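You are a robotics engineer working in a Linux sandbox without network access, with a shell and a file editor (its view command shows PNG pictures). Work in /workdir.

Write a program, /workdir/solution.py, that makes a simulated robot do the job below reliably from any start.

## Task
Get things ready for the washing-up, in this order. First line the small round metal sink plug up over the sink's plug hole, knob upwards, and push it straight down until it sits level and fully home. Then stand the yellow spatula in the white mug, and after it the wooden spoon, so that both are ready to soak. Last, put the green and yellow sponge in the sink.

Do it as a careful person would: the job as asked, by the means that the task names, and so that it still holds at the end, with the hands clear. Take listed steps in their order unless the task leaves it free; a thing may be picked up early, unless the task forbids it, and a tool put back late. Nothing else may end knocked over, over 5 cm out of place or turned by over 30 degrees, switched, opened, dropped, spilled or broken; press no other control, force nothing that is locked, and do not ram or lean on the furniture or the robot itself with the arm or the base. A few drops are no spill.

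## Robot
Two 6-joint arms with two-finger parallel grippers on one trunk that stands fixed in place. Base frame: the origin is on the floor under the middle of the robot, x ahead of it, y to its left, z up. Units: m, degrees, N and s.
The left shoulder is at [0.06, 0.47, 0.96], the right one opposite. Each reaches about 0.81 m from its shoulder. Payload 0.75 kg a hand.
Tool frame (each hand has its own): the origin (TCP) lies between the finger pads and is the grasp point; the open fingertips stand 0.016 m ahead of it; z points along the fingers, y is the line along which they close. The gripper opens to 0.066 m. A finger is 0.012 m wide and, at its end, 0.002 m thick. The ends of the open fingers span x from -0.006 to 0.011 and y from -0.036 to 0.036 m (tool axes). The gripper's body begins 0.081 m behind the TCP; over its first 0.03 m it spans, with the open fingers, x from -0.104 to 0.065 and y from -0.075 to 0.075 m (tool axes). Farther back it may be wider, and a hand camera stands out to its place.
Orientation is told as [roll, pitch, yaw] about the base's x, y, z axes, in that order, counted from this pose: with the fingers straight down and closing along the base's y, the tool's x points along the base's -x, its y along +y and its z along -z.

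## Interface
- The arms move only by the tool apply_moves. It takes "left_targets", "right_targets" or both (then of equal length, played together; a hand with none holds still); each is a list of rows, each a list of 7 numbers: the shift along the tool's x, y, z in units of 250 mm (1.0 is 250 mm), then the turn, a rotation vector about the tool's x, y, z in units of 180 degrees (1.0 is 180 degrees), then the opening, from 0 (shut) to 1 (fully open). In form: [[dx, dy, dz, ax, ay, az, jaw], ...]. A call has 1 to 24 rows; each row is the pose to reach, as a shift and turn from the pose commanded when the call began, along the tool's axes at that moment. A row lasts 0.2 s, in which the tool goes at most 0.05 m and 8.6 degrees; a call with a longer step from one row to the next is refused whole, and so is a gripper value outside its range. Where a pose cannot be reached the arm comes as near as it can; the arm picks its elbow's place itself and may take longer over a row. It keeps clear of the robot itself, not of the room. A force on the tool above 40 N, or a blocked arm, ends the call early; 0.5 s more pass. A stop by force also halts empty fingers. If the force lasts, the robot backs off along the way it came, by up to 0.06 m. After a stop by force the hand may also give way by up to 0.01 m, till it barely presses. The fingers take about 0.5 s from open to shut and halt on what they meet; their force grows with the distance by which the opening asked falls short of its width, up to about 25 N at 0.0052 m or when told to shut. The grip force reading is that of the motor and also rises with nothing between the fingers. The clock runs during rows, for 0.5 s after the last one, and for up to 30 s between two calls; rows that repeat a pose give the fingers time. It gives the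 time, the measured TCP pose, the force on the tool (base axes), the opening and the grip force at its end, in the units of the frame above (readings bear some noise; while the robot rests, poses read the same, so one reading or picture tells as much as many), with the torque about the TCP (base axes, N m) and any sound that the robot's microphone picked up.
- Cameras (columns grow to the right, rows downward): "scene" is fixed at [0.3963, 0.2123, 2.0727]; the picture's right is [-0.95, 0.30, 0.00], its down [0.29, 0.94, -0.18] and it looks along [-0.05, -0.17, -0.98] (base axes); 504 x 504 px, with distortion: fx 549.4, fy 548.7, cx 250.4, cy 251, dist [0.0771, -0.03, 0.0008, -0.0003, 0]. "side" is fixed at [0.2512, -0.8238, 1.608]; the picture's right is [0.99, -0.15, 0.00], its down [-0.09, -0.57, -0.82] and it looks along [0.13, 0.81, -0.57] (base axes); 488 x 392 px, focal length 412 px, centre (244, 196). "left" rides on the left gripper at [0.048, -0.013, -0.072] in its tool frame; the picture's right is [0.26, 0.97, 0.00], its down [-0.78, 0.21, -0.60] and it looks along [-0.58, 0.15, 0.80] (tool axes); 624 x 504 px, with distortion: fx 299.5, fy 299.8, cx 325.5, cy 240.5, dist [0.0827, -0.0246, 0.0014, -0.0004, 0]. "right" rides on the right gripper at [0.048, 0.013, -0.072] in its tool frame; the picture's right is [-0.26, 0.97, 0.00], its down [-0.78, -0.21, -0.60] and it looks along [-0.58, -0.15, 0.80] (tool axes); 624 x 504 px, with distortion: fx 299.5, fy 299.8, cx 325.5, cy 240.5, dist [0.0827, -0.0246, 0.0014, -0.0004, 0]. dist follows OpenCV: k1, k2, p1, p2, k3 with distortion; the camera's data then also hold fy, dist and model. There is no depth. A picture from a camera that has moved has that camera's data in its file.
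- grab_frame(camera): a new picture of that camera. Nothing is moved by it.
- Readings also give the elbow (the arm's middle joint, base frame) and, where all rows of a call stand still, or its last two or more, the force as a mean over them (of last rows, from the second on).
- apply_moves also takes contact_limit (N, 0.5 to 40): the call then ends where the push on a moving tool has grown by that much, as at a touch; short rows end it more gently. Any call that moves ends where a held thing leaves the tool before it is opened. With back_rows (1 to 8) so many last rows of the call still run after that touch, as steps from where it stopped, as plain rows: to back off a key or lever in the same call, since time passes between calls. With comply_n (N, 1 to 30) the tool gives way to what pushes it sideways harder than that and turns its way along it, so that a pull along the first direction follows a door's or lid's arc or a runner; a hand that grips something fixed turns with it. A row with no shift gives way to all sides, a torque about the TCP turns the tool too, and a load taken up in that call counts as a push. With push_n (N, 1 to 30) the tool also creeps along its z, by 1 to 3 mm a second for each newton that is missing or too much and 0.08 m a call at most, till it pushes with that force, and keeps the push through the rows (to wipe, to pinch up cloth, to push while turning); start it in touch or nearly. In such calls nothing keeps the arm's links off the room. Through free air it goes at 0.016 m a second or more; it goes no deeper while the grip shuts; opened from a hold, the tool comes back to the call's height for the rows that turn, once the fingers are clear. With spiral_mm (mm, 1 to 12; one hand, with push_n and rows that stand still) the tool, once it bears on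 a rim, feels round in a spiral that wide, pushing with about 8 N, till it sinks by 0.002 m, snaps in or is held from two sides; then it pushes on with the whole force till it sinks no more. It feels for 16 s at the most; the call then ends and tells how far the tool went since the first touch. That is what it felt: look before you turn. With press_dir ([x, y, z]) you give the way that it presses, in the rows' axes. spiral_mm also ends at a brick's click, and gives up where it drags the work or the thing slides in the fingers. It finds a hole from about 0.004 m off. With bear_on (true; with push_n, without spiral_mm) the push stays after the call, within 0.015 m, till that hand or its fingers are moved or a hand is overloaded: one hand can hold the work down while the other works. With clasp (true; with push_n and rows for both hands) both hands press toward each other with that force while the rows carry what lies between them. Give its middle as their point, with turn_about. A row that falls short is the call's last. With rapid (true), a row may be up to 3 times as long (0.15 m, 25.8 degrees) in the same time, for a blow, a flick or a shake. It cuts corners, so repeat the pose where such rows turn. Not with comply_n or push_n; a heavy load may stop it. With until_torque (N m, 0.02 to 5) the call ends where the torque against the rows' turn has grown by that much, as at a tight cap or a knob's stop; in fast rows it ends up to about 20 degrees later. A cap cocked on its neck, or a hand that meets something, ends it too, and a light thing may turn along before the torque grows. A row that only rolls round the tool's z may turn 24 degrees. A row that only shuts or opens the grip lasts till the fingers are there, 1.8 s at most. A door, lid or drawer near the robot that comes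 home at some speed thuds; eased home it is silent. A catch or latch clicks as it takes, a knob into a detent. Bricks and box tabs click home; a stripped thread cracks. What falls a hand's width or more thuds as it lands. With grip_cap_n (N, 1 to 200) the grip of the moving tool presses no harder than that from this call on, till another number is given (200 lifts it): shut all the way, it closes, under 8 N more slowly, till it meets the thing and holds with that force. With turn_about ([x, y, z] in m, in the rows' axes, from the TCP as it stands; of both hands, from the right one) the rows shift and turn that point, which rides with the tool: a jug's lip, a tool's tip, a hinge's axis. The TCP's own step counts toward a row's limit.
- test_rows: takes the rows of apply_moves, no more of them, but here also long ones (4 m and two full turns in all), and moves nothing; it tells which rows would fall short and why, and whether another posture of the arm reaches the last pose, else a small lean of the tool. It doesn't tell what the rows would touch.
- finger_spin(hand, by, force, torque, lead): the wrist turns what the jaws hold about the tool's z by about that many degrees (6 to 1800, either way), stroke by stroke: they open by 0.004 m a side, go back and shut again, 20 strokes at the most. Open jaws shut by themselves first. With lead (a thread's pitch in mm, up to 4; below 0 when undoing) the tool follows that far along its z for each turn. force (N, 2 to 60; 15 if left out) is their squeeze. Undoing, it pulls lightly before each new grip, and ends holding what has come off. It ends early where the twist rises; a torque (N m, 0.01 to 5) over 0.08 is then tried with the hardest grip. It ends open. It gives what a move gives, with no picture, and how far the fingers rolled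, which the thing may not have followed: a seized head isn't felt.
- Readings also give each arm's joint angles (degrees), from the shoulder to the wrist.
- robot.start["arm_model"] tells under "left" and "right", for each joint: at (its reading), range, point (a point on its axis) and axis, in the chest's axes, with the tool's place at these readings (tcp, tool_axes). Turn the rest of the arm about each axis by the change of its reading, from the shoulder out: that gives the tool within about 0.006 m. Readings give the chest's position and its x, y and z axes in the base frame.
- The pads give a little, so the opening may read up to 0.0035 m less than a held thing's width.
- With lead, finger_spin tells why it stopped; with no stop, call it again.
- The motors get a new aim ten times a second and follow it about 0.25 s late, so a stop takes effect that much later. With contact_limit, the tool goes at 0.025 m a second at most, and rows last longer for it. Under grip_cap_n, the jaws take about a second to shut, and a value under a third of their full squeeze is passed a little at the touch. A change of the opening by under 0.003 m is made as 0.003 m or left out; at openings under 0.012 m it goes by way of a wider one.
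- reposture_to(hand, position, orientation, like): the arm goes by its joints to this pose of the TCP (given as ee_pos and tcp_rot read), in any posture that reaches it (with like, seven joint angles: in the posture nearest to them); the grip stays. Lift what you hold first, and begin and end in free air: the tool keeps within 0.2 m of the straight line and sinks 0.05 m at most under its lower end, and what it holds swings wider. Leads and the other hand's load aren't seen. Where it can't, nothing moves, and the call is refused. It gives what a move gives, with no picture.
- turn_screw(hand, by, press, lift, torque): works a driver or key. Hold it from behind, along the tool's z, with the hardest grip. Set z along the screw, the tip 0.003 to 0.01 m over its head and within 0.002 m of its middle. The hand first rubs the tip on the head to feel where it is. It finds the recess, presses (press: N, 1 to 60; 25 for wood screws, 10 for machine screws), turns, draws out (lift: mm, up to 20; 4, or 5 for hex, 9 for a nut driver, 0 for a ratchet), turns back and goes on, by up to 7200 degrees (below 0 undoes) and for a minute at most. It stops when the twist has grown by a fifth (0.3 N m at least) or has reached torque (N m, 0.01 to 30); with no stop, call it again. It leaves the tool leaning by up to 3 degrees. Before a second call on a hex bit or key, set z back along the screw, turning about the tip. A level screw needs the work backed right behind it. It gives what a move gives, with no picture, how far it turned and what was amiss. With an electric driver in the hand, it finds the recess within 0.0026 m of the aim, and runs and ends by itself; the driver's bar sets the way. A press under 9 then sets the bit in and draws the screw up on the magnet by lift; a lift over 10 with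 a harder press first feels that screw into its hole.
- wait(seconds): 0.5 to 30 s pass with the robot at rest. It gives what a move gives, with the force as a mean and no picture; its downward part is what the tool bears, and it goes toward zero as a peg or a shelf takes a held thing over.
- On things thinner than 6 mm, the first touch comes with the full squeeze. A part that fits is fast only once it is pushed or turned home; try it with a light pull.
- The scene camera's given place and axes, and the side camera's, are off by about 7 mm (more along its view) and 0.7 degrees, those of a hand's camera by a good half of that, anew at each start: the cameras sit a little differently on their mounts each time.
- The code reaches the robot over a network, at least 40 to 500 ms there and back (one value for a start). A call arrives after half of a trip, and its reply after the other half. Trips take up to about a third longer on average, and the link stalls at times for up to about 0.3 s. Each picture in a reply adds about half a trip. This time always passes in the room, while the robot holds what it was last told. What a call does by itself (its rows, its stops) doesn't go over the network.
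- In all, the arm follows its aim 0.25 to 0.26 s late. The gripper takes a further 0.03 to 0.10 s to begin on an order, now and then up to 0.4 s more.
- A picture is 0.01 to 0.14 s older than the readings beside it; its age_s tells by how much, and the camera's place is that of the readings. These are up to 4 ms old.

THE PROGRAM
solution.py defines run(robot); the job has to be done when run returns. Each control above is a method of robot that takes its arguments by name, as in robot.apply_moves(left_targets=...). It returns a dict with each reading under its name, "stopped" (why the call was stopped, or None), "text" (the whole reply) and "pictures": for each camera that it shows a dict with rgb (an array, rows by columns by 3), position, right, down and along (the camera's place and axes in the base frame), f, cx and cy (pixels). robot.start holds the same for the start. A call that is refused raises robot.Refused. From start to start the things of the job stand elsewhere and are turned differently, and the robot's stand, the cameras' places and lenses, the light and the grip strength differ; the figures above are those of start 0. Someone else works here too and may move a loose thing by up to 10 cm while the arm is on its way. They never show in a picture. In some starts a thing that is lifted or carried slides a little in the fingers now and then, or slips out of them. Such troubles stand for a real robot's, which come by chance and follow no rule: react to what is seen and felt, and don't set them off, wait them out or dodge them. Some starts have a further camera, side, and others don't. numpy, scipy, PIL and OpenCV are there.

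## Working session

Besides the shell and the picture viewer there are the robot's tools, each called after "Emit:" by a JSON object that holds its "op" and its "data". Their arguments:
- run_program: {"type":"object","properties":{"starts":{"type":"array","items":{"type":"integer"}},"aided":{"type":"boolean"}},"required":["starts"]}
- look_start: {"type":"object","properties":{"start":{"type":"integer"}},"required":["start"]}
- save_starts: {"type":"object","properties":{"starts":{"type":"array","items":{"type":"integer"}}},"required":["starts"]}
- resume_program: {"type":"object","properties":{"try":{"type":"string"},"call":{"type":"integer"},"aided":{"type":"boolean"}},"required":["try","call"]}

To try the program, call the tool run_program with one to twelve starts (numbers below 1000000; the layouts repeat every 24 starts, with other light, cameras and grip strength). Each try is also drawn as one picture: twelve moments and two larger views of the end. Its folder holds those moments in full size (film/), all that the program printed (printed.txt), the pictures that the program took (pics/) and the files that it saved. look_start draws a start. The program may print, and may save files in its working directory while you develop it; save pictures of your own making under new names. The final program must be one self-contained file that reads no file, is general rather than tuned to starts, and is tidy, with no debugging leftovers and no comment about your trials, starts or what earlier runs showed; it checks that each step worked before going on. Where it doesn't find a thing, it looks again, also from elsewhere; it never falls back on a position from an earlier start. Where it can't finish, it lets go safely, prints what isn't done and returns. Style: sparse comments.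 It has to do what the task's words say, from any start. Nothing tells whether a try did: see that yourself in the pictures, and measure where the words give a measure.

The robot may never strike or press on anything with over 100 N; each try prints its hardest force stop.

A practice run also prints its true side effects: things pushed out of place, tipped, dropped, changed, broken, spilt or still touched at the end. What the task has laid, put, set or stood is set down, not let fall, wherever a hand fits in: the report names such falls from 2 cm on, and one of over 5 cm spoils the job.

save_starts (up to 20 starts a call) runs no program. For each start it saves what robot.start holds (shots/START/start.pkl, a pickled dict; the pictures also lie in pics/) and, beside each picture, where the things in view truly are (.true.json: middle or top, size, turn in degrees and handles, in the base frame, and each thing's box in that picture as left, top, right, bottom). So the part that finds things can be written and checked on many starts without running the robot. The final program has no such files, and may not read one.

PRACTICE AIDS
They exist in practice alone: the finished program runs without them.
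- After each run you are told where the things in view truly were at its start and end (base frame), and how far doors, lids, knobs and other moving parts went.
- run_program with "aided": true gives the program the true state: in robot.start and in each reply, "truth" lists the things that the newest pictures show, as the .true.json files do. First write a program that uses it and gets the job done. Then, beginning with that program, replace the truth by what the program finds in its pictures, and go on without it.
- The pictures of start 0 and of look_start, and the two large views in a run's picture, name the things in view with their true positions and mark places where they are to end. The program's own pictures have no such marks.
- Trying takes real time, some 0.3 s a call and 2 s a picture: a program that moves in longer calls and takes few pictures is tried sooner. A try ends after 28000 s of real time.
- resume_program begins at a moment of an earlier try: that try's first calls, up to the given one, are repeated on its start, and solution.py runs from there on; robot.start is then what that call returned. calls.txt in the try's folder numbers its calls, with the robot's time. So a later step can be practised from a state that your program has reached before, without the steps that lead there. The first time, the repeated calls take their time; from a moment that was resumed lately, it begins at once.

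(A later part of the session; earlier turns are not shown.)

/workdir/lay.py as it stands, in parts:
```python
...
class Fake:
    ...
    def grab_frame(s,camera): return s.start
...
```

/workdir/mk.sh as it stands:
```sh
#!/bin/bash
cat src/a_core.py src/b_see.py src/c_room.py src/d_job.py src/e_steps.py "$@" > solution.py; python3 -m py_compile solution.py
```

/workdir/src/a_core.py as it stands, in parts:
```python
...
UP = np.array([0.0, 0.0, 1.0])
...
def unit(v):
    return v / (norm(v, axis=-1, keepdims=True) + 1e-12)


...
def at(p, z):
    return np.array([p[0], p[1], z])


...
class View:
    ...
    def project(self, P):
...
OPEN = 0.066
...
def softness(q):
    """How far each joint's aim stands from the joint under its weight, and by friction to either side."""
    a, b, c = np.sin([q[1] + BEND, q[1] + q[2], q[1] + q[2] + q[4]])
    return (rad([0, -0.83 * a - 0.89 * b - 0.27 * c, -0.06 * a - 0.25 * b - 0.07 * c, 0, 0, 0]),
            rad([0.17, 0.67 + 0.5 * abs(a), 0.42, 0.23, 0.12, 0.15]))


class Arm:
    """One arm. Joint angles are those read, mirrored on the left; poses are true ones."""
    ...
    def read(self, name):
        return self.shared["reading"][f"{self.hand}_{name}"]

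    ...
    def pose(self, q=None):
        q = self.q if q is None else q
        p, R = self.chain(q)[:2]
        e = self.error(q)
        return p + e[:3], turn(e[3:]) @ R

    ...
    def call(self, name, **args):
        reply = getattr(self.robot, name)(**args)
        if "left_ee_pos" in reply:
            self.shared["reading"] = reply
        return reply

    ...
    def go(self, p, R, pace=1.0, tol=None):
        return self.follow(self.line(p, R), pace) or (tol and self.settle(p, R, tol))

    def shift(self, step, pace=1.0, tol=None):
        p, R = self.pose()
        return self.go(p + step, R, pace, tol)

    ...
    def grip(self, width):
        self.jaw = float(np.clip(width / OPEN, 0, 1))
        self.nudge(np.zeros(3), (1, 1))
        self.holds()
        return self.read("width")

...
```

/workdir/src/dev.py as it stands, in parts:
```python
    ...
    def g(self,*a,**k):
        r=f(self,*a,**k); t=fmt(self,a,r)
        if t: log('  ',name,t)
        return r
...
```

View /workdir/runs/014_start2/film.png

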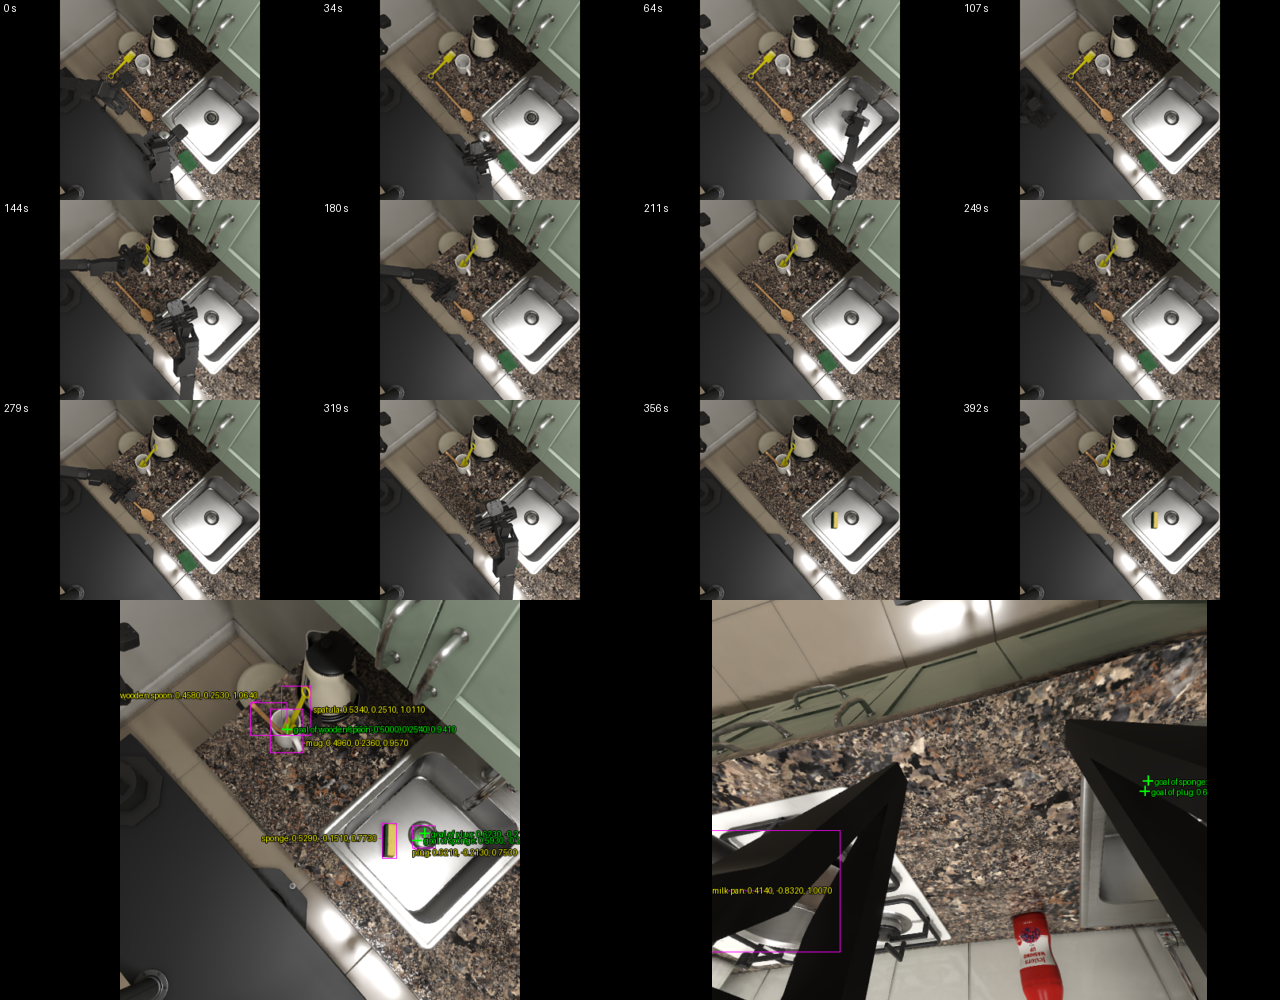

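```bash
cd /workdir && grep -n "" runs/014_start2/log.txt | sed -n '62,400p' | grep -v -E "^[0-9]+:    mv" | cut -c1-150 | sed 's/  */ /g' | head -230
```

```text
63: view 8 right t 48.6 fixed False tcp [ 0.3089 -0.1183 0.9957] innov [-0. 0.1 -0.8] [-0.1 0.1 0. ]
64: search plug 0.53 [ 0.3197 -0.104 0.9095] 0
65: refine plug [ 0.3201 -0.1042 0.9095] 0 fits 0.94 seen 1.00
66: confirm => True
69: grip right (0,) -> 0.0189 force 26.1
71: pick => True
72: route right margin 0.000
74: TRUE plug (0.561, -0.147, 0.809) 131.0 1
75: view 9 right t 59.3 fixed False tcp [ 0.5552 -0.1464 0.8254] innov [ 0.4 -0. 0.1] [-0. -0.1 0. ]
76: search plug hole 0.52 [ 0.6169 -0.211 0.74 ] 0
77: refine plug hole [ 0.6145 -0.2094 0.7415] 0 fits 0.76 seen 0.81
78: refine plug [ 0.5545 -0.1466 0.795 ] 0 fits 0.78 seen 0.71
81: TRUE plug (0.623, -0.214, 0.753) 131.0 0
82: view 10 right t 64.1 fixed False tcp [ 0.616 -0.2126 0.7699] innov [ 0.1 0. -0.1] [ 0. -0. -0.1]
83: refine plug hole [ 0.614 -0.2098 0.7411] 0 fits 0.95 seen 0.58
84: match 0.48 [ 0.6145 -0.2131 0.7411] span 0.007
85: plug_offset [ 0.614 -0.2098 0.7411] [ 0.4 -3.3 0. ]
88: TRUE plug (0.622, -0.21, 0.753) 132.0 0
89: view 11 right t 68.6 fixed False tcp [ 0.6148 -0.2083 0.7698] innov [ 0.1 0.1 -0.1] [ 0. -0. 0.]
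90: refine plug hole [ 0.6141 -0.2097 0.7409] 0 fits 0.93 seen 0.58
91: match 0.40 [ 0.6134 -0.2078 0.7409] span 0.007
92: plug_offset [ 0.6141 -0.2097 0.7409] [-0.7 1.9 0. ]
95: TRUE plug (0.621, -0.213, 0.754) 132.0 0
96: view 12 right t 73.2 fixed False tcp [ 0.614 -0.2112 0.7706] innov [-0.6 -0.5 -1.3] [-0. 0.1 -0. ]
97: refine plug hole [ 0.614 -0.2098 0.7411] 0 fits 0.91 seen 0.61
98: match 0.42 [ 0.6131 -0.2114 0.7411] span 0.007
99: plug_offset [ 0.614 -0.2098 0.7411] [-0.9 -1.6 0. ]
100: nudge [-0.0066 -0.0031 -0.0291] F [4.1, 3.9, 18.3] at [ 0.6176 -0.2098 0.7641]
101: nudge [0.0086 0.004 0.038 ] F [-22.3, -9.7, 2.6] at [ 0.6159 -0.2107 0.7755]
102: grip right (0.056,) -> 0.0558 force 0.0
104: seat => True
105: TRUE plug (0.621, -0.213, 0.753) 132.0 0
106: view 13 right t 81.9 fixed False tcp [ 0.5958 -0.2198 0.831 ] innov [-0.5 -0.3 0.3] [-0. 0.1 -0. ]
107: refine plug hole [ 0.6138 -0.2102 0.7418] 0 fits 0.85 seen 1.00
108: match 0.54 [ 0.6132 -0.2118 0.7418] span 0.05
109: plug_offset [ 0.6138 -0.2102 0.7418] [-0.6 -1.6 0. ]
110: route right margin -0.001
112: route left margin 0.000
114: view 14 left t 90.8 fixed True tcp [0.3004 0.2622 1.0645] innov [ -0.3 -11.2 -1.6] [-0.5 -2.6 0.5]
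115: route left margin 0.000
117: view 15 left t 96.3 fixed True tcp [0.4567 0.4203 1.0279] innov [-0.9 -2.8 0.5] [ 0.7 0.5 -0.3]
118: route left margin 0.000
120: view 16 left t 105.2 fixed True tcp [0.1485 0.2303 1.0267] innov [-0.1 2. -0.2] [-0.1 -0.2 -0.6]
121: view 17 scene
122: search spatula 0.85 [0.415 0.3464 0.91 ] 6
123: refine spatula [0.4161 0.3474 0.91 ] 6 fits 0.50 seen 1.00
124: spot => True
125: view 18 scene
126: search mug 0.81 [0.4962 0.2482 0.91 ] 0
127: refine mug [0.4962 0.2482 0.91 ] 0 fits 0.98 seen 1.00
128: spot => True
129: choose spatula cost 0.2 p [-0.0414 0. 0.018 ] tilt 24 yaw 0 open 0.036
130: grip left (0.036,) -> 0.036 force 0.0
131: route left margin 0.000
133: view 19 left t 111.8 fixed True tcp [0.3744 0.3423 1.0522] innov [1. 0.7 1.2] [-0.1 -0.1 0. ]
134: search spatula 0.64 [0.4131 0.3464 0.91 ] 6
135: refine spatula [0.4104 0.3452 0.9108] 7 fits 0.82 seen 0.66
136: confirm => True
138: view 20 left t 115.3 fixed False tcp [0.369 0.3418 0.9634] innov [-0.2 -0.3 -0.9] [ 0. 0.1 -0.1]
139: search spatula 0.66 [0.4094 0.3442 0.9108] 7
140: refine spatula [0.4101 0.3446 0.9099] 6 fits 0.79 seen 0.75
141: confirm => True
144: grip left (0,) -> 0.0114 force 26.0
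146: pick => True
147: TRUE spatula (0.418, 0.349, 0.951) -173.0 0
148: view 21 scene
149: search mug 0.80 [0.4962 0.2482 0.91 ] 0
150: refine mug [0.4962 0.2482 0.91 ] 0 fits 0.98 seen 1.00
151: spot => True
152: route left margin 0.000
154: TRUE spatula (0.503, 0.254, 1.133) -80.0 90
155: view 22 left t 130.3 fixed True tcp [0.4859 0.2488 1.1773] innov [ 0.4 -0.4 -1.5] [0.2 0.2 0. ]
156: grip right (0.066,) -> 0.0657 force 0.1
157: route right margin 0.000
159: TRUE spatula (0.503, 0.254, 1.133) -85.0 90
160: view 23 right t 137.2 fixed False tcp [ 0.3899 -0.0417 1.2592] innov [-0. 0.1 0.3] [ 0. -0. 0.]
161: search mug 0.71 [0.4972 0.2432 0.91 ] 258
162: refine mug [0.4978 0.2466 0.9084] 258 fits 0.99 seen 1.00
163: confirm => True
164: in_air spatula 0.71 tip [0.5031 0.2497 1.0255] up [-0.0053 -0.0084 1. ] moved [ 8.4 -0. -2.7] 0.4
167: TRUE spatula (0.504, 0.251, 1.076) 78.0 90
168: view 24 right t 141.9 fixed False tcp [ 0.3903 -0.0412 1.2599] innov [0. 0.1 0. ] [-0. -0. 0.]
169: in_air spatula 0.56 tip [0.5035 0.2442 0.9694] up [-0.0054 0.009 0.9999] moved [0. 0. 0.] 0.0
171: TRUE spatula (0.525, 0.251, 1.023) -1.0 79
172: view 25 right t 145.4 fixed False tcp [ 0.3902 -0.0409 1.2596] innov [-0.1 -0. -0.3] [-0. 0. -0.]
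173: in_air spatula 0.37 tip [0.5045 0.2459 0.9188] up [ 0.1862 -0.0046 0.9825] moved [0. 0. 0.] 0.0
174: grip left (0.045,) -> 0.0453 force 0.0
176: insert => True
177: grip left (0.066,) -> 0.066 force 0.2
178: TRUE spatula (0.53, 0.249, 1.003) -11.0 55
179: view 26 right t 152.8 fixed False tcp [ 0.3903 -0.0401 1.2592] innov [-0. 0.4 -0.1] [ 0. -0. 0.]
180: view 27 left t 154.2 fixed True tcp [0.4577 0.2463 1.1057] innov [-1. 0.2 -0.9] [ 0. -0.2 0.1]
181: view 28 scene
182: in_mug spatula 1.00 tip [-32. 4. 10.] lean 37 toward -7
183: stands => True
184: route right margin 0.000
186: view 29 scene
187: search spoon 0.88 [0.3281 0.1465 0.91 ] -90
188: refine spoon [0.3287 0.1476 0.91 ] -90 fits 0.95 seen 0.87
189: spot => True
190: view 30 scene
191: search mug 0.61 [0.4958 0.2486 0.91 ] 0
192: refine mug [0.4963 0.2481 0.91 ] 0 fits 0.96 seen 0.85
193: spot => True
194: choose spoon cost 0.2 p [-0.0239 0. 0.018 ] tilt 24 yaw 0 open 0.036
195: grip left (0.036,) -> 0.036 force 0.1
196: route left margin 0.000
198: view 31 left t 167.5 fixed True tcp [0.3305 0.1732 1.0526] innov [-0. -0.2 -0.2] [-0.1 0.1 0.2]
199: search spoon 0.51 [0.3282 0.1431 0.91 ] -90
200: refine spoon [0.3286 0.146 0.9092] -90 fits 0.55 seen 0.55
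201: confirm => True
203: view 32 left t 171.3 fixed False tcp [0.3264 0.1704 0.9619] innov [-0.1 0. -0.3] [ 0. 0. -0.]
204: search spoon 0.60 [0.3281 0.1375 0.9092] -89
205: refine spoon [0.3291 0.1378 0.9074] -90 fits 0.87 seen 0.72
206: confirm => True
211: | stopped in row 1 (left hand): the force on the tool passed its limit at 40 N (the readings are from after the stop); the commanded pose is
212: STOP left 177.7 stopped in row 1 (left hand): the force on the tool passed its limit at 40 N (the readings are from after the stop); the command
213: grip left (0,) -> 0.0288 force 0.1
214: grip left (0.036,) -> 0.0357 force 0.0
216: pick => FAILED
217: TRUE wooden spoon (0.329, 0.149, 0.918) -89.0 13
218: view 33 scene
219: search spoon 0.57 [0.3286 0.1463 0.91 ] -90
220: refine spoon [0.3276 0.1467 0.91 ] -89 fits 0.95 seen 0.51
221: spot => FAILED
222: route left margin 0.000
224: view 34 scene
225: search spoon 0.97 [0.3286 0.1463 0.91 ] -90
226: refine spoon [0.328 0.1459 0.91 ] -89 fits 0.98 seen 1.00
227: spot => True
228: view 35 scene
229: search mug 0.78 [0.4963 0.2481 0.91 ] 0
230: refine mug [0.4963 0.2482 0.91 ] 0 fits 0.97 seen 1.00
231: spot => True
232: choose spoon cost 0.2 p [-0.0239 0. 0.018 ] tilt 24 yaw 0 open 0.036
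233: grip left (0.036,) -> 0.0357 force 0.2
234: route left margin 0.000
236: view 36 left t 192.9 fixed True tcp [0.3287 0.1695 1.0518] innov [ 0.1 -0.5 0.1] [-0. -0.1 -0.1]
237: search spoon 0.53 [0.3275 0.1434 0.91 ] -89
238: refine spoon [0.3286 0.1433 0.909 ] -89 fits 0.61 seen 0.55
239: confirm => True
241: view 37 left t 196.7 fixed False tcp [0.3284 0.1673 0.9625] innov [-0.1 0. -0.3] [ 0. 0. -0.]
242: search spoon 0.60 [0.3281 0.1368 0.909 ] -90
243: refine spoon [0.3283 0.1349 0.9069] -89 fits 0.85 seen 0.72
244: confirm => True
249: | stopped in row 1 (left hand): the force on the tool passed its limit at 40 N (the readings are from after the stop); the commanded pose is
250: STOP left 203.0 stopped in row 1 (left hand): the force on the tool passed its limit at 40 N (the readings are from after the stop); the command
251: grip left (0,) -> 0.03 force 0.0
252: grip left (0.036,) -> 0.0363 force 0.1
254: pick => FAILED
255: TRUE wooden spoon (0.327, 0.147, 0.918) -88.0 13
256: view 38 scene
257: search spoon 0.57 [0.3248 0.1434 0.91 ] -87
258: refine spoon [0.3251 0.1446 0.91 ] -88 fits 0.98 seen 0.51
259: spot => FAILED
260: route left margin 0.000
262: view 39 scene
263: search spoon 0.96 [0.3248 0.1434 0.91 ] -88
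264: refine spoon [0.3255 0.1441 0.91 ] -88 fits 0.90 seen 1.00
265: spot => True
266: view 40 scene
267: search mug 0.78 [0.4963 0.2482 0.91 ] 0
268: refine mug [0.4963 0.2482 0.91 ] 0 fits 0.97 seen 1.00
269: spot => True
270: choose spoon cost 0.2 p [-0.0239 0. 0.018 ] tilt 24 yaw 0 open 0.036
271: grip left (0.036,) -> 0.0363 force 0.0
272: route left margin 0.000
274: view 41 left t 217.7 fixed True tcp [0.3239 0.1677 1.0528] innov [ 0.1 -0.5 -0.3] [-0.1 -0.1 -0.2]
275: search spoon 0.54 [0.327 0.1396 0.91 ] -90
276: refine spoon [0.3261 0.1411 0.9092] -88 fits 0.63 seen 0.57
277: confirm => True
279: view 42 left t 221.4 fixed False tcp [0.3242 0.1655 0.9618] innov [-0.2 0. -0.4] [ 0. 0.1 -0. ]
280: search spoon 0.61 [0.3256 0.1346 0.9092] -89
281: refine spoon [0.3262 0.1324 0.9066] -88 fits 0.84 seen 0.72
282: confirm => True
287: | stopped in row 1 (left hand): the force on the tool passed its limit at 40 N (the readings are from after the stop); the commanded pose is
288: STOP left 227.7 stopped in row 1 (left hand): the force on the tool passed its limit at 40 N (the readings are from after the stop); the command
289: grip left (0,) -> 0.0309 force 0.1
290: grip left (0.036,) -> 0.0354 force 0.1
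292: pick => FAILED
293: TRUE wooden spoon (0.325, 0.146, 0.918) -87.0 13
294: view 43 scene
295: search spoon 0.56 [0.3227 0.1409 0.91 ] -86
296: refine spoon [0.3232 0.1436 0.91 ] -86 fits 0.98 seen 0.50
297: spot => FAILED
298: route left margin 0.000
300: view 44 scene
301: search spoon 0.96 [0.3227 0.1439 0.91 ] -87
302: refine spoon [0.3236 0.1433 0.91 ] -87 fits 0.92 seen 1.00
303: spot => True
304: view 45 scene
305: search mug 0.78 [0.4963 0.2482 0.91 ] 0
306: refine mug [0.4963 0.2482 0.91 ] 0 fits 0.97 seen 1.00
307: spot => True
308: choose spoon cost 0.2 p [-0.0239 0. 0.018 ] tilt 24 yaw 0 open 0.036
309: grip left (0.036,) -> 0.0357 force 0.0
310: route left margin 0.000
312: view 46 left t 241.8 fixed True tcp [0.3217 0.1666 1.0518] innov [ 0.4 -0.3 0.1] [-0.1 -0.1 -0.1]
313: search spoon 0.54 [0.3251 0.1388 0.91 ] -88
314: refine spoon [0.3241 0.1404 0.9089] -87 fits 0.73 seen 0.56
315: confirm => True
317: view 47 left t 245.6 fixed False tcp [0.3222 0.1658 0.961 ] innov [-0.2 -0. -0.5] [-0. 0. -0.]
318: search spoon 0.62 [0.3236 0.1339 0.9089] -87
319: refine spoon [0.3246 0.1308 0.9066] -87 fits 0.86 seen 0.73
320: confirm => True
325: | stopped in row 1 (left hand): the force on the tool passed its limit at 40 N (the readings are from after the stop); the commanded pose is
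326: STOP left 252.2 stopped in row 1 (left hand): the force on the tool passed its limit at 40 N (the readings are from after the stop); the command
327: grip left (0,) -> 0.0234 force 0.1
328: grip left (0.036,) -> 0.0363 force 0.1
330: pick => FAILED
331: TRUE wooden spoon (0.325, 0.144, 0.918) -86.0 13
332: view 48 scene
333: search spoon 0.56 [0.3241 0.1393 0.91 ] -86
334: refine spoon [0.3234 0.1417 0.91 ] -85 fits 0.96 seen 0.50
335: spot => FAILED
336: route left margin 0.000
338: view 49 scene
339: search spoon 0.96 [0.3241 0.1423 0.91 ] -86
340: refine spoon [0.3237 0.1415 0.91 ] -86 fits 0.92 seen 1.00
341: spot => True
342: view 50 scene
343: search mug 0.78 [0.4963 0.2482 0.91 ] 0
344: refine mug [0.4962 0.2482 0.91 ] 0 fits 0.98 seen 1.00
345: spot => True
346: choose spoon cost 0.2 p [-0.0239 0. 0.018 ] tilt 24 yaw 0 open 0.036
347: grip left (0.036,) -> 0.0363 force 0.0
348: route left margin 0.000
350: view 51 left t 266.7 fixed True tcp [0.3234 0.1667 1.0507] innov [ 0.2 -0.4 0.1] [-0.1 -0. 0. ]
351: search spoon 0.54 [0.3252 0.137 0.91 ] -87
352: refine spoon [0.3243 0.1374 0.9107] -86 fits 0.70 seen 0.55
```

```bash
cd /workdir && grep -n "" runs/014_start2/log.txt | sed -n '207,215p;353,470p' | grep -v -E "route|search|spot =>|view .* scene" | cut -c1-160 | sed 's/  */ /g'
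```

```text
207: mv l 173.1 n 1 to [0.3301 0.1622 0.9372] err [ 0.9 0.4 -0.2] 0.3 q [-38 5 111 -26 54 66] F [1 0 6] w 0.036 
208: mv l 174.3 n 1 to [0.3305 0.1614 0.9271] err [ 1.4 -0.4 2.7] 0.2 q [-38 6 112 -27 52 67] F [ 5 2 18] w 0.0366 
209: mv l 175.5 n 1 to [0.3303 0.1616 0.9273] err [ 1.2 -0.2 2.8] 0.8 q [-38 6 113 -27 51 68] F [ 3 5 16] w 0.0363 
210: mv l 176.9 n 1 to [0.3303 0.1615 0.9273] err [ 1.1 -0.3 2.8] 0.7 q [-38 6 112 -26 51 67] F [-8 11 9] w 0.0363 
211: | stopped in row 1 (left hand): the force on the tool passed its limit at 40 N (the readings are from after the stop); the commanded pose is now the m
212: STOP left 177.7 stopped in row 1 (left hand): the force on the tool passed its limit at 40 N (the readings are from after the stop); the commanded pose is
213: grip left (0,) -> 0.0288 force 0.1
214: grip left (0.036,) -> 0.0357 force 0.0
215: mv l 181.3 n 5 to [0.3275 0.1621 1.0076] err [-0.9 1.6 0.5] 0.5 q [-38 0 103 -23 65 60] F [ 1 -2 -8] w 0.0357 
353: confirm => True
354: mv l 269.4 n 5 to [0.3229 0.1609 0.9653] err [ 0.3 -0.3 0.7] 0.3 q [-39 1 110 -23 56 57] F [1 1 6] w 0.0363 
355: view 52 left t 270.4 fixed False tcp [0.3227 0.161 0.9649] innov [-0.2 0.1 -0.4] [0. 0. 0.]
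357: refine spoon [0.3247 0.1311 0.9076] -86 fits 0.85 seen 0.71
358: confirm => True
359: mv l 272.2 n 1 to [0.3227 0.1555 0.9381] err [-0.2 0.6 0.4] 0.1 q [-40 4 112 -24 51 59] F [ 0 -1 6] w 0.0363 
360: mv l 273.4 n 1 to [0.323 0.1551 0.9269] err [0.1 0.1 2.3] 0.3 q [-40 5 113 -25 49 60] F [ 1 3 14] w 0.0366 
361: mv l 274.6 n 1 to [0.3233 0.1551 0.9269] err [0.3 0.1 2.4] 0.4 q [-40 5 113 -25 49 61] F [ 2 6 20] w 0.0369 
362: mv l 275.8 n 1 to [0.3234 0.1555 0.927 ] err [0.5 0.5 2.3] 0.8 q [-40 5 114 -25 48 60] F [-2 8 18] w 0.0372 
363: grip left (0,) -> 0.0105 force 26.0
364: mv l 278.6 n 2 to [0.3213 0.1543 0.9547] err [ 0.8 0.6 -12.5] 1.2 q [-40 3 110 -22 55 57] F [ 1 -2 -10] w 0.0105 
365: pick => True
366: TRUE wooden spoon (0.324, 0.143, 0.946) -85.0 11
369: refine mug [0.4963 0.2482 0.91 ] 0 fits 0.97 seen 1.00
372: mv l 284.3 n 23 to [0.4759 0.2539 1.2105] err [-1.5 4.9 2.1] 0.6 q [-39 -8 92 48 50 125] F [-1 -1 5] w 0.0105 
373: TRUE wooden spoon (0.489, 0.259, 1.2) -87.0 90
374: view 54 left t 285.4 fixed True tcp [0.4761 0.2539 1.2104] innov [ 0.2 0. -0.1] [ 0. 0. -0.]
375: grip right (0.066,) -> 0.0657 force 0.0
377: mv r 291.0 n 16 to [ 0.3867 -0.0418 1.2601] err [ 2.7 -1.9 3.7] 0.7 q [ 46 14 46 19 70 -22] F [ -9 -10 -9] w 0.0657 
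378: TRUE wooden spoon (0.489, 0.259, 1.198) -99.0 90
379: view 55 right t 292.1 fixed False tcp [ 0.3867 -0.0415 1.2604] innov [-0. 0.3 0.3] [ 0.1 -0.1 -0. ]
381: refine mug [0.4986 0.2466 0.9087] 258 fits 0.97 seen 1.00
382: confirm => True
383: in_air spoon 0.83 tip [0.4883 0.2528 1.0435] up [0.0088 0.0052 0.9999] moved [-8.6 0. -2.1] -0.3
384: mv l 293.8 n 1 to [0.4766 0.2467 1.2004] err [-0.8 -0.7 0.7] 0.2 q [-40 -7 93 50 49 122] F [0 2 4] w 0.0105 
385: TRUE wooden spoon (0.49, 0.251, 1.189) -28.0 90
386: view 56 right t 294.9 fixed False tcp [ 0.3866 -0.041 1.2605] innov [0. 0.2 0.1] [ 0.1 -0. -0. ]
388: refine mug [0.4989 0.2479 0.9082] 258 fits 0.97 seen 1.00
389: confirm => True
390: in_air spoon 0.85 tip [0.49 0.2462 1.0352] up [-0.0007 -0.0013 1. ] moved [0. 0. 0.] 0.0
391: mv l 297.4 n 4 to [0.4785 0.2494 1.1349] err [0.8 0.7 0.1] 0.3 q [-39 -7 105 61 42 107] F [-1 -2 6] w 0.0105 
392: TRUE wooden spoon (0.492, 0.255, 1.123) -46.0 90
393: view 57 right t 298.5 fixed False tcp [ 0.3867 -0.0408 1.2605] innov [-0. 0.1 -0. ] [ 0. -0. 0.]
394: in_air spoon 0.69 tip [0.4925 0.2487 0.9699] up [-0.001 0.0028 1. ] moved [0. 0. 0.] 0.0
395: mv l 302.1 n 4 to [0.4493 0.2474 1.0758] err [ 0.1 -2.2 -1.1] 0.4 q [-45 -7 124 98 45 66] F [1 2 6] w 0.0102 
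396: TRUE spatula (0.534, 0.251, 1.011) -6.0 65
397: TRUE wooden spoon (0.464, 0.253, 1.065) -2.0 100
398: view 58 right t 303.2 fixed False tcp [ 0.3869 -0.0406 1.2603] innov [-0. 0.1 -0. ] [ 0. -0. 0.]
399: in_air spoon 0.50 tip [0.4902 0.2463 0.9153] up [-0.1697 0.0044 0.9855] moved [0. 0. 0.] 0.0
400: grip left (0.045,) -> 0.0453 force 0.1
401: mv l 306.7 n 4 to [0.3808 0.2496 1.0902] err [-0.1 -0.7 -1.3] 0.2 q [-56 -16 130 89 55 72] F [ 9 -8 -1] w 0.0453 
402: insert => True
403: grip left (0.066,) -> 0.066 force 0.0
404: TRUE wooden spoon (0.458, 0.253, 1.064) -1.0 102
405: view 59 right t 309.0 fixed False tcp [ 0.387 -0.0401 1.2601] innov [ 0. 0. -0.1] [ 0. -0. -0.]
406: view 60 left t 310.4 fixed True tcp [0.3801 0.2511 1.0889] innov [ 0.3 0.4 -0.3] [-0.1 -0. 0.2]
408: in_mug spoon 0.87 tip [-16. -4. 10.] lean 11 toward 166
409: stands => True
411: mv l 318.9 n 23 to [0.2412 0.5187 1.1235] err [ 1.1 -1.2 3.4] 0.8 q [ 18 -29 105 -2 106 18] F [ 4 0 -6] w 0.066 
416: mv r 323.6 n 19 to [ 0.2357 -0.5208 1.1212] err [-4.3 -0.8 1.2] 0.8 q [-17 -31 106 -2 104 -18] F [ 7 -2 8] w 0.0657 
419: refine sponge [ 0.3201 -0.2665 0.91 ] 79 fits 1.00 seen 1.00
421: choose sponge cost 0.0 p [-0. 0. 0.0244] tilt 12 yaw 0 open 0.066
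422: grip right (0.066,) -> 0.0657 force 0.1
424: mv r 328.6 n 12 to [ 0.3197 -0.2672 1.0654] err [-0.4 -0.7 1. ] 0.6 q [ 33 -12 102 8 80 -50] F [-8 -7 -4] w 0.0657 
425: view 64 right t 329.7 fixed True tcp [ 0.3202 -0.267 1.0655] innov [0.5 0.2 0.1] [ 0.1 -0.1 0. ]
427: refine sponge [ 0.3204 -0.2687 0.9126] 79 fits 0.84 seen 0.68
428: confirm => True
429: mv r 331.8 n 4 to [ 0.3201 -0.2688 0.9968] err [-0.4 -0.2 -0.2] 0.2 q [ 33 -10 114 8 67 -52] F [-1 1 7] w 0.0657 
430: view 65 right t 332.9 fixed False tcp [ 0.32 -0.2689 0.9963] innov [-0.1 -0.1 -0.4] [ 0. -0. -0.]
432: refine sponge [ 0.3194 -0.2693 0.9122] 79 fits 0.89 seen 0.82
433: confirm => True
434: mv r 334.4 n 1 to [ 0.321 -0.2692 0.9708] err [1.6 0.1 1.3] 0.2 q [ 33 -9 118 9 62 -52] F [0 2 6] w 0.0657 
435: view 66 right t 335.5 fixed False tcp [ 0.321 -0.2692 0.9704] innov [-0. -0. -0.4] [-0. 0. -0.]
437: refine sponge [ 0.3196 -0.2685 0.9111] 79 fits 0.95 seen 0.89
438: confirm => True
439: mv r 337.2 n 1 to [ 0.319 -0.2673 0.9464] err [-0.7 1.3 0. ] 0.2 q [ 33 -7 121 9 57 -53] F [ 0 -1 8] w 0.066 
440: mv r 338.4 n 1 to [ 0.3202 -0.2691 0.9337] err [ 0.6 -0.5 -0.7] 0.1 q [ 32 -6 122 10 54 -54] F [0 2 7] w 0.0657 
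441: grip right (0,) -> 0.0126 force 24.0
442: mv r 342.1 n 2 to [ 0.3208 -0.2705 0.973 ] err [-0. -1.1 0.9] 0.2 q [ 32 -9 117 9 62 -53] F [ 2 1 -10] w 0.0126 
443: pick => True
445: mv r 346.4 n 30 to [ 0.517 -0.155 0.8046] err [-0.4 0.5 0.3] 0.3 q [35 43 74 -1 49 -1] F [3 1 4] w 0.0126 
446: mv r 348.1 n 2 to [ 0.5173 -0.1551 0.763 ] err [-0.1 0.4 0.6] 0.4 q [35 47 75 -1 45 -2] F [-1 1 5] w 0.0126 
447: grip right (0.066,) -> 0.0657 force 0.1
448: mv r 351.5 n 6 to [ 0.518 -0.1537 0.8655] err [0.6 1.8 1.2] 0.5 q [35 38 71 -1 57 -2] F [ 4 2 -8] w 0.0657 
450: mv r 355.6 n 22 to [ 0.2367 -0.5212 1.1201] err [-3.4 -1.3 0.2] 0.4 q [-17 -32 107 -1 103 -19] F [ 9 -1 7] w 0.0657 
451: TRUE sponge (0.529, -0.151, 0.773) None None
461: grip right (0.066,) -> 0.0657 force 0.0
463: mv r 363.0 n 19 to [ 0.3259 -0.03 1.1256] err [0.6 0. 1.2] 0.4 q [59 26 40 0 97 -2] F [-10 -18 -12] w 0.0657 
464: view 69 right t 364.1 fixed True tcp [ 0.3256 -0.0293 1.1253] innov [-0.3 0.6 -0.4] [-0. -0. 0.]
469: mv r 368.6 n 15 to [0.3073 0.0797 1.0233] err [ 2.5 -1.3 -2.6] 0.7 q [67 22 77 -2 35 -1] F [10 20 2] w 0.0657 
470: view 70 right t 369.7 fixed True tcp [0.3067 0.0797 1.0234] innov [-0.6 0. 0.1] [ 0. -0. 0.]
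```

```bash
cd /workdir && grep -n -E " 33[6-9]\.| 34[0-9]\." runs/014_start2/calls.txt | cut -c1-140; cat > src/exp11.py <<'E'
def run(robot):
    sh={'reading':robot.start}
    R=Arm.__new__(Arm); R.robot,R.hand,R.shared=robot,'right',sh
    R.side=-1;R.sign=np.ones(6);R.shoulder=np.array([0.06,-0.47,0.96]);R.lead=np.zeros(6);R.jaw=1.0;R.fixes=[];R.thing=None
    ims=[]
    def snap(tag):
        r=robot.grab_frame(camera='right'); t=[t for t in r['truth'] if t['name']=='sponge']
        print(tag,'w',R.read('width'),'f',R.read('grip_force'),t and (t[0]['centre'],t[0]['top_z']),R.pose()[0])
        s=robot.grab_frame(camera='side')['pictures']['side']; v=View(s); u=v.project(R.pose()[0]).astype(int)
        c=np.pad(v.rgb,((60,60),(60,60),(0,0)))[u[1]+10:u[1]+110,u[0]+10:u[0]+110]
        ims.append(np.vstack([cv2.resize(r['pictures']['right']['rgb'][...,:3],(250,200)),cv2.resize(c,(250,250),interpolation=cv2.INTER_CUBIC)]))
    for w in (0.05,0.04,0.03):
        R.grip(w); snap(w)
        R.shift(0.04*UP,0.5); snap('up'); R.shift(-0.04*UP,0.4); R.grip(OPEN); snap('open')
    cv2.imwrite('m.png',np.vstack([np.hstack(ims[:5]),np.hstack(ims[5:]+ims[:1])])[...,::-1])
E
./mk.sh src/dev.py src/exp11.py
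```

```text
228:228 337.2 s apply_moves
229:229 338.4 s apply_moves
230:230 340.5 s apply_moves
231:231 342.1 s apply_moves
232:232 346.4 s apply_moves
233:233 348.1 s apply_moves
234:234 349.3 s apply_moves
```

Emit:
{"op": "resume_program", "data": {"try": "014_start2", "call": 229, "aided": true}}

```text
start 2: the program ran to its end; ended at 360 s after 30 calls; force stops 4, the hardest at 40 N; side effects: none; picture: runs/015_start2/film.png
truly, at the start (base frame, m): plug middle [0.323, -0.105, 0.923], turned 161.0 degrees; kitchen sink plug hole top [0.623, -0.211, 0.74], turned -90.0 degrees; spatula middle [0.418, 0.352, 0.913], turned -173.0 degrees; mug middle [0.496, 0.236, 0.957], turned -102.0 degrees; wooden spoon middle [0.33, 0.15, 0.918], turned -90.0 degrees; sponge middle [0.324, -0.269, 0.926]; sink bowl inside top [0.593, -0.211, 0.74], turned -90.0 degrees; kettle switch middle [0.573, 0.212, 0.948], turned to 0.0 degrees (shut 0.0, open 14.0); kettle lid middle [0.671, 0.264, 1.125], turned to -0.0 degrees (shut 0.0, open 82.0)
truly, at the end (base frame, m): plug middle [0.621, -0.213, 0.753], turned 132.0 degrees; kitchen sink plug hole top [0.623, -0.211, 0.74], turned -90.0 degrees; spatula middle [0.534, 0.251, 1.011], turned -6.0 degrees; mug middle [0.496, 0.236, 0.957], turned -102.0 degrees; wooden spoon middle [0.458, 0.253, 1.064], turned -1.0 degrees; sponge middle [0.32, -0.266, 0.943]; sink bowl inside top [0.593, -0.211, 0.74], turned -90.0 degrees
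truly, parts that move: kettle switch turns from 0 (shut) to 14 (open) degrees: 0 at the start, 0 to 0 on the way, 0 at the end; kettle lid turns from 0 (shut) to 82 (open) degrees: -0 at the start, -0 to -0 on the way, -0 at the end; top kitchen unit drawer slides from 0 (shut) to 475 (open) mm: 0 at the start, 0 to 0 on the way, 0 at the end; tap spout turns from 0 (shut) to 60 (open) degrees: 0 at the start, 0 to 0 on the way, 0 at the end; tap lever turns from 0 (shut) to 40 (open) degrees: 0 at the start, 0 to 0 on the way, 0 at the end; second kitchen unit drawer slides from 0 (shut) to 475 (open) mm: 0 at the start, 0 to 0 on the way, 0 at the end; kitchen unit sink cupboard door turns from 0 (shut) to 94 (open) degrees: 0 at the start, 0 to 0 on the way, 0 at the end
0.05 w 0.0498 f 0.1 ([0.321, -0.265, 0.943], 0.975) [ 0.3245 -0.2703  0.9338]
up w 0.0498 f 0.0 ([0.321, -0.265, 0.943], 0.975) [ 0.3237 -0.2717  0.9687]
open w 0.0657 f 0.1 ([0.321, -0.265, 0.943], 0.975) [ 0.3232 -0.2714  0.9286]
0.04 w 0.0399 f 0.5 ([0.321, -0.265, 0.943], 0.975) [ 0.3232 -0.2715  0.9284]
up w 0.0399 f 0.1 ([0.321, -0.265, 0.943], 0.975) [ 0.3241 -0.2718  0.9689]
open w 0.0657 f 0.1 ([0.321, -0.265, 0.943], 0.975) [ 0.3234 -0.2709  0.9284]
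0.03 w 0.03 f 1.6 ([0.323, -0.266, 0.943], 0.975) [ 0.3236 -0.2711  0.9282]
up w 0.03 f 1.4 ([0.323, -0.267, 0.982], 1.015) [ 0.3236 -0.2723  0.9682]
open w 0.066 f 0.0 ([0.32, -0.266, 0.943], 0.975) [ 0.322  -0.2714  0.9286]
```

View /workdir/runs/015_start2/m.png

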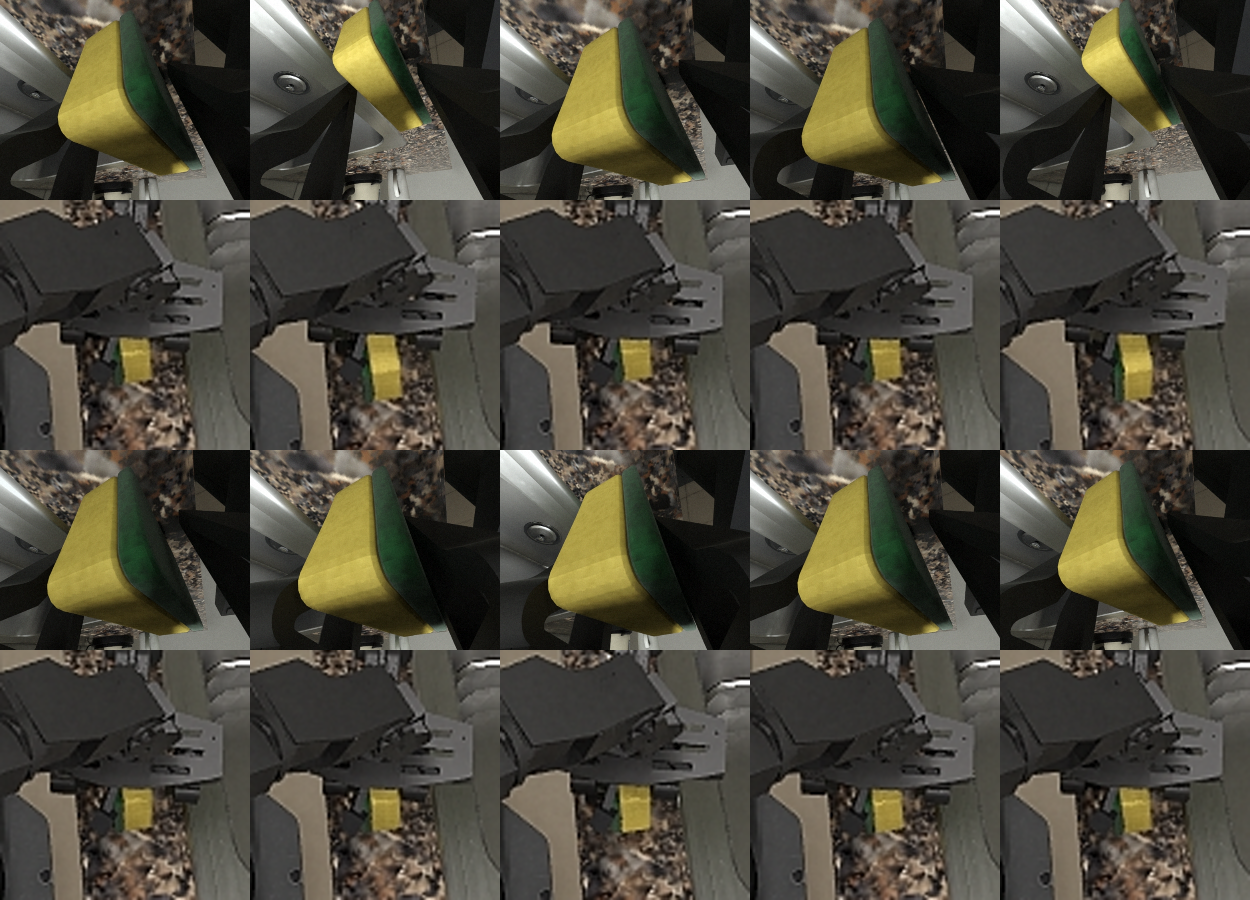

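```bash
cd /workdir && sed -n 224,229p runs/014_start2/calls.txt; python3 - <<'E'
s=open('src/exp11.py').read()
a=s.index("    for w in (0.05"); b=s.index("    cv2.imwrite")
s=s[:a]+'''    R.lead=np.array([0,1,1,0,0,0])*softness(R.q)[1]
    p,E=R.pose(); snap('top')
    for k in range(1,7):
        R.go(p+[-0.001,0.001,-0.006*k],E,0.4); snap('down')
    for w in (0.06,0.05,0.04):
        R.grip(w); snap(w)
'''+"    cv2.imwrite('m.png',np.vstack([np.hstack([i[:200] for i in ims[:5]]),np.hstack([i[:200] for i in ims[5:]])])[...,::-1])\n"
open('src/exp11.py','w').write(s)
E
./mk.sh src/dev.py src/exp11.py
```

```text
224 333.0 s grab_frame
225 334.4 s apply_moves
226 335.5 s wait
227 335.6 s grab_frame
228 337.2 s apply_moves
229 338.4 s apply_moves
```

Emit:
{"op": "resume_program", "data": {"try": "014_start2", "call": 226, "aided": true}}

```text
start 2: the program ran to its end; ended at 350 s after 29 calls; force stops 4, the hardest at 40 N; side effects: sponge is still touched; picture: runs/016_start2/film.png
truly, at the start (base frame, m): plug middle [0.323, -0.105, 0.923], turned 161.0 degrees; kitchen sink plug hole top [0.623, -0.211, 0.74], turned -90.0 degrees; spatula middle [0.418, 0.352, 0.913], turned -173.0 degrees; mug middle [0.496, 0.236, 0.957], turned -102.0 degrees; wooden spoon middle [0.33, 0.15, 0.918], turned -90.0 degrees; sponge middle [0.324, -0.269, 0.926]; sink bowl inside top [0.593, -0.211, 0.74], turned -90.0 degrees; kettle switch middle [0.573, 0.212, 0.948], turned to 0.0 degrees (shut 0.0, open 14.0); kettle lid middle [0.671, 0.264, 1.125], turned to -0.0 degrees (shut 0.0, open 82.0)
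truly, at the end (base frame, m): plug middle [0.621, -0.213, 0.753], turned 132.0 degrees; kitchen sink plug hole top [0.623, -0.211, 0.74], turned -90.0 degrees; spatula middle [0.534, 0.251, 1.011], turned -6.0 degrees; mug middle [0.496, 0.236, 0.957], turned -102.0 degrees; wooden spoon middle [0.458, 0.253, 1.064], turned -1.0 degrees; sponge middle [0.324, -0.269, 0.926]; sink bowl inside top [0.593, -0.211, 0.74], turned -90.0 degrees
truly, parts that move: kettle switch turns from 0 (shut) to 14 (open) degrees: 0 at the start, 0 to 0 on the way, 0 at the end; kettle lid turns from 0 (shut) to 82 (open) degrees: -0 at the start, -0 to -0 on the way, -0 at the end; top kitchen unit drawer slides from 0 (shut) to 475 (open) mm: 0 at the start, 0 to 0 on the way, 0 at the end; tap spout turns from 0 (shut) to 60 (open) degrees: 0 at the start, 0 to 0 on the way, 0 at the end; tap lever turns from 0 (shut) to 40 (open) degrees: 0 at the start, 0 to 0 on the way, 0 at the end; second kitchen unit drawer slides from 0 (shut) to 475 (open) mm: 0 at the start, 0 to 0 on the way, 0 at the end; kitchen unit sink cupboard door turns from 0 (shut) to 94 (open) degrees: 0 at the start, 0 to 0 on the way, 0 at the end
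top w 0.0657 f 0.1 ([0.324, -0.269, 0.926], 0.942) [ 0.3246 -0.2703  0.9726]
down w 0.0657 f 0.0 ([0.324, -0.269, 0.926], 0.942) [ 0.3239 -0.2687  0.9667]
down w 0.0657 f 0.0 ([0.324, -0.269, 0.926], 0.942) [ 0.3242 -0.2694  0.9597]
down w 0.0657 f 0.0 ([0.324, -0.269, 0.926], 0.942) [ 0.3232 -0.2689  0.9547]
down w 0.0657 f 0.0 ([0.324, -0.269, 0.926], 0.942) [ 0.3231 -0.2708  0.9488]
down w 0.0657 f 0.0 ([0.323, -0.269, 0.926], 0.942) [ 0.3224 -0.2675  0.9427]
down w 0.0657 f 0.2 ([0.323, -0.269, 0.926], 0.942) [ 0.3236 -0.2678  0.9368]
0.06 w 0.0603 f 1.8 ([0.324, -0.269, 0.926], 0.942) [ 0.3232 -0.2679  0.9354]
0.05 w 0.0486 f 5.5 ([0.323, -0.269, 0.926], 0.942) [ 0.323  -0.2678  0.9353]
0.04 w 0.0411 f 7.0 ([0.324, -0.269, 0.926], 0.942) [ 0.3232 -0.2679  0.9354]
```

View /workdir/runs/016_start2/m.png

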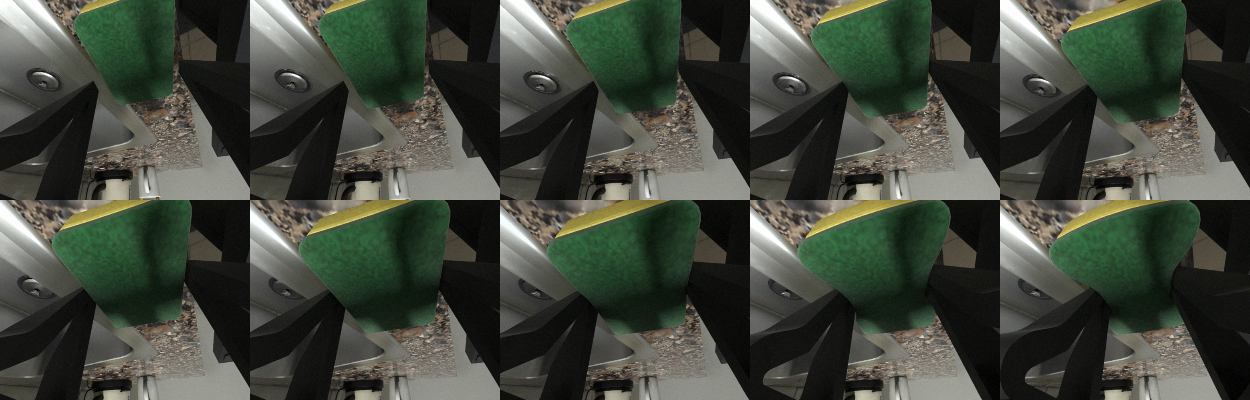

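```bash
cd /workdir && cat > src/exp11.py <<'E'
def run(robot):
    sh={'reading':robot.start}
    R=Arm.__new__(Arm); R.robot,R.hand,R.shared=robot,'right',sh
    R.side=-1;R.sign=np.ones(6);R.shoulder=np.array([0.06,-0.47,0.96]);R.lead=np.zeros(6);R.jaw=1.0;R.fixes=[];R.thing=None
    def tr():
        r=robot.grab_frame(camera='right'); return [t for t in r['truth'] if t['name']=='sponge'][0]
    R.lead=np.array([0,1,1,0,0,0])*softness(R.q)[1]
    p0,E=R.pose(); y=unit(at(E[:,1],0)); base=p0-0.0014*np.array([1,-0.4,0])-at(tr()['centre'],0)
    for d in (0,0.001,-0.001,0.002,-0.002,0.003,-0.003):
        t=tr(); c=at(t['centre'],0); p=base+c+d*y
        R.go(p+0.01*UP,E,0.5); R.go(p-0.005*UP,E,0.4,0.0008); e=[]
        for k in (0.012,0.019,0.027,0.037):
            R.go(p-k*UP,E,0.4); e.append((R.pose()[0]-p)@y+d)
        a=tr()
        R.jaw=0.0; R.call('apply_moves',right_targets=[[0]*7]*2,grip_cap_n=7); w,f=R.read('width'),R.read('grip_force')
        R.shift(0.03*UP,0.5); b=tr(); R.shift(-0.031*UP,0.4); R.grip(OPEN); g=tr(); R.shift(0.012*UP,0.4); h=tr(); R.shift(0.03*UP,0.4); i=tr()
        print(d,np.round(np.array(e)*1000,1),'down',a['centre'][2],a['top_z'],'w',w,f,'up',b['centre'][2],b['top_z'],'open',g['centre'][2],'rise',h['centre'][2],h['top_z'],i['centre'],i['top_z'])
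        if i['top_z']>0.96: break
E
./mk.sh src/dev.py src/exp11.py
```

```text
(no output)
```

Emit:
{"op": "resume_program", "data": {"try": "014_start2", "call": 226, "aided": true}}

```text
start 2: the program ran to its end; ended at 376 s after 41 calls; force stops 0; side effects: sponge is still touched; picture: runs/017_start2/film.png
truly, at the start (base frame, m): plug middle [0.323, -0.105, 0.923], turned 161.0 degrees; kitchen sink plug hole top [0.623, -0.211, 0.74], turned -90.0 degrees; spatula middle [0.418, 0.352, 0.913], turned -173.0 degrees; mug middle [0.496, 0.236, 0.957], turned -102.0 degrees; wooden spoon middle [0.33, 0.15, 0.918], turned -90.0 degrees; sponge middle [0.324, -0.269, 0.926]; sink bowl inside top [0.593, -0.211, 0.74], turned -90.0 degrees; kettle switch middle [0.573, 0.212, 0.948], turned to 0.0 degrees (shut 0.0, open 14.0); kettle lid middle [0.671, 0.264, 1.125], turned to -0.0 degrees (shut 0.0, open 82.0)
truly, at the end (base frame, m): plug middle [0.621, -0.213, 0.753], turned 132.0 degrees; kitchen sink plug hole top [0.623, -0.211, 0.74], turned -90.0 degrees; spatula middle [0.534, 0.251, 1.011], turned -6.0 degrees; mug middle [0.496, 0.236, 0.957], turned -102.0 degrees; wooden spoon middle [0.458, 0.253, 1.064], turned -1.0 degrees; sponge middle [0.313, -0.266, 0.937]; sink bowl inside top [0.593, -0.211, 0.74], turned -90.0 degrees
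truly, parts that move: kettle switch turns from 0 (shut) to 14 (open) degrees: 0 at the start, 0 to 0 on the way, 0 at the end; kettle lid turns from 0 (shut) to 82 (open) degrees: -0 at the start, -0 to -0 on the way, -0 at the end
0 [ 0.3  0.1 -0.2 -0.2] down 0.926 0.942 w 0.0519 4.5 up 0.956 0.972 open 0.926 rise 0.928 0.945 [0.319, -0.269, 0.935] 0.959
0.001 [0.7 1.9 0.9 1. ] down 0.926 0.942 w 0.0525 4.2 up 0.956 0.972 open 0.926 rise 0.928 0.945 [0.312, -0.266, 0.936] 0.963
```

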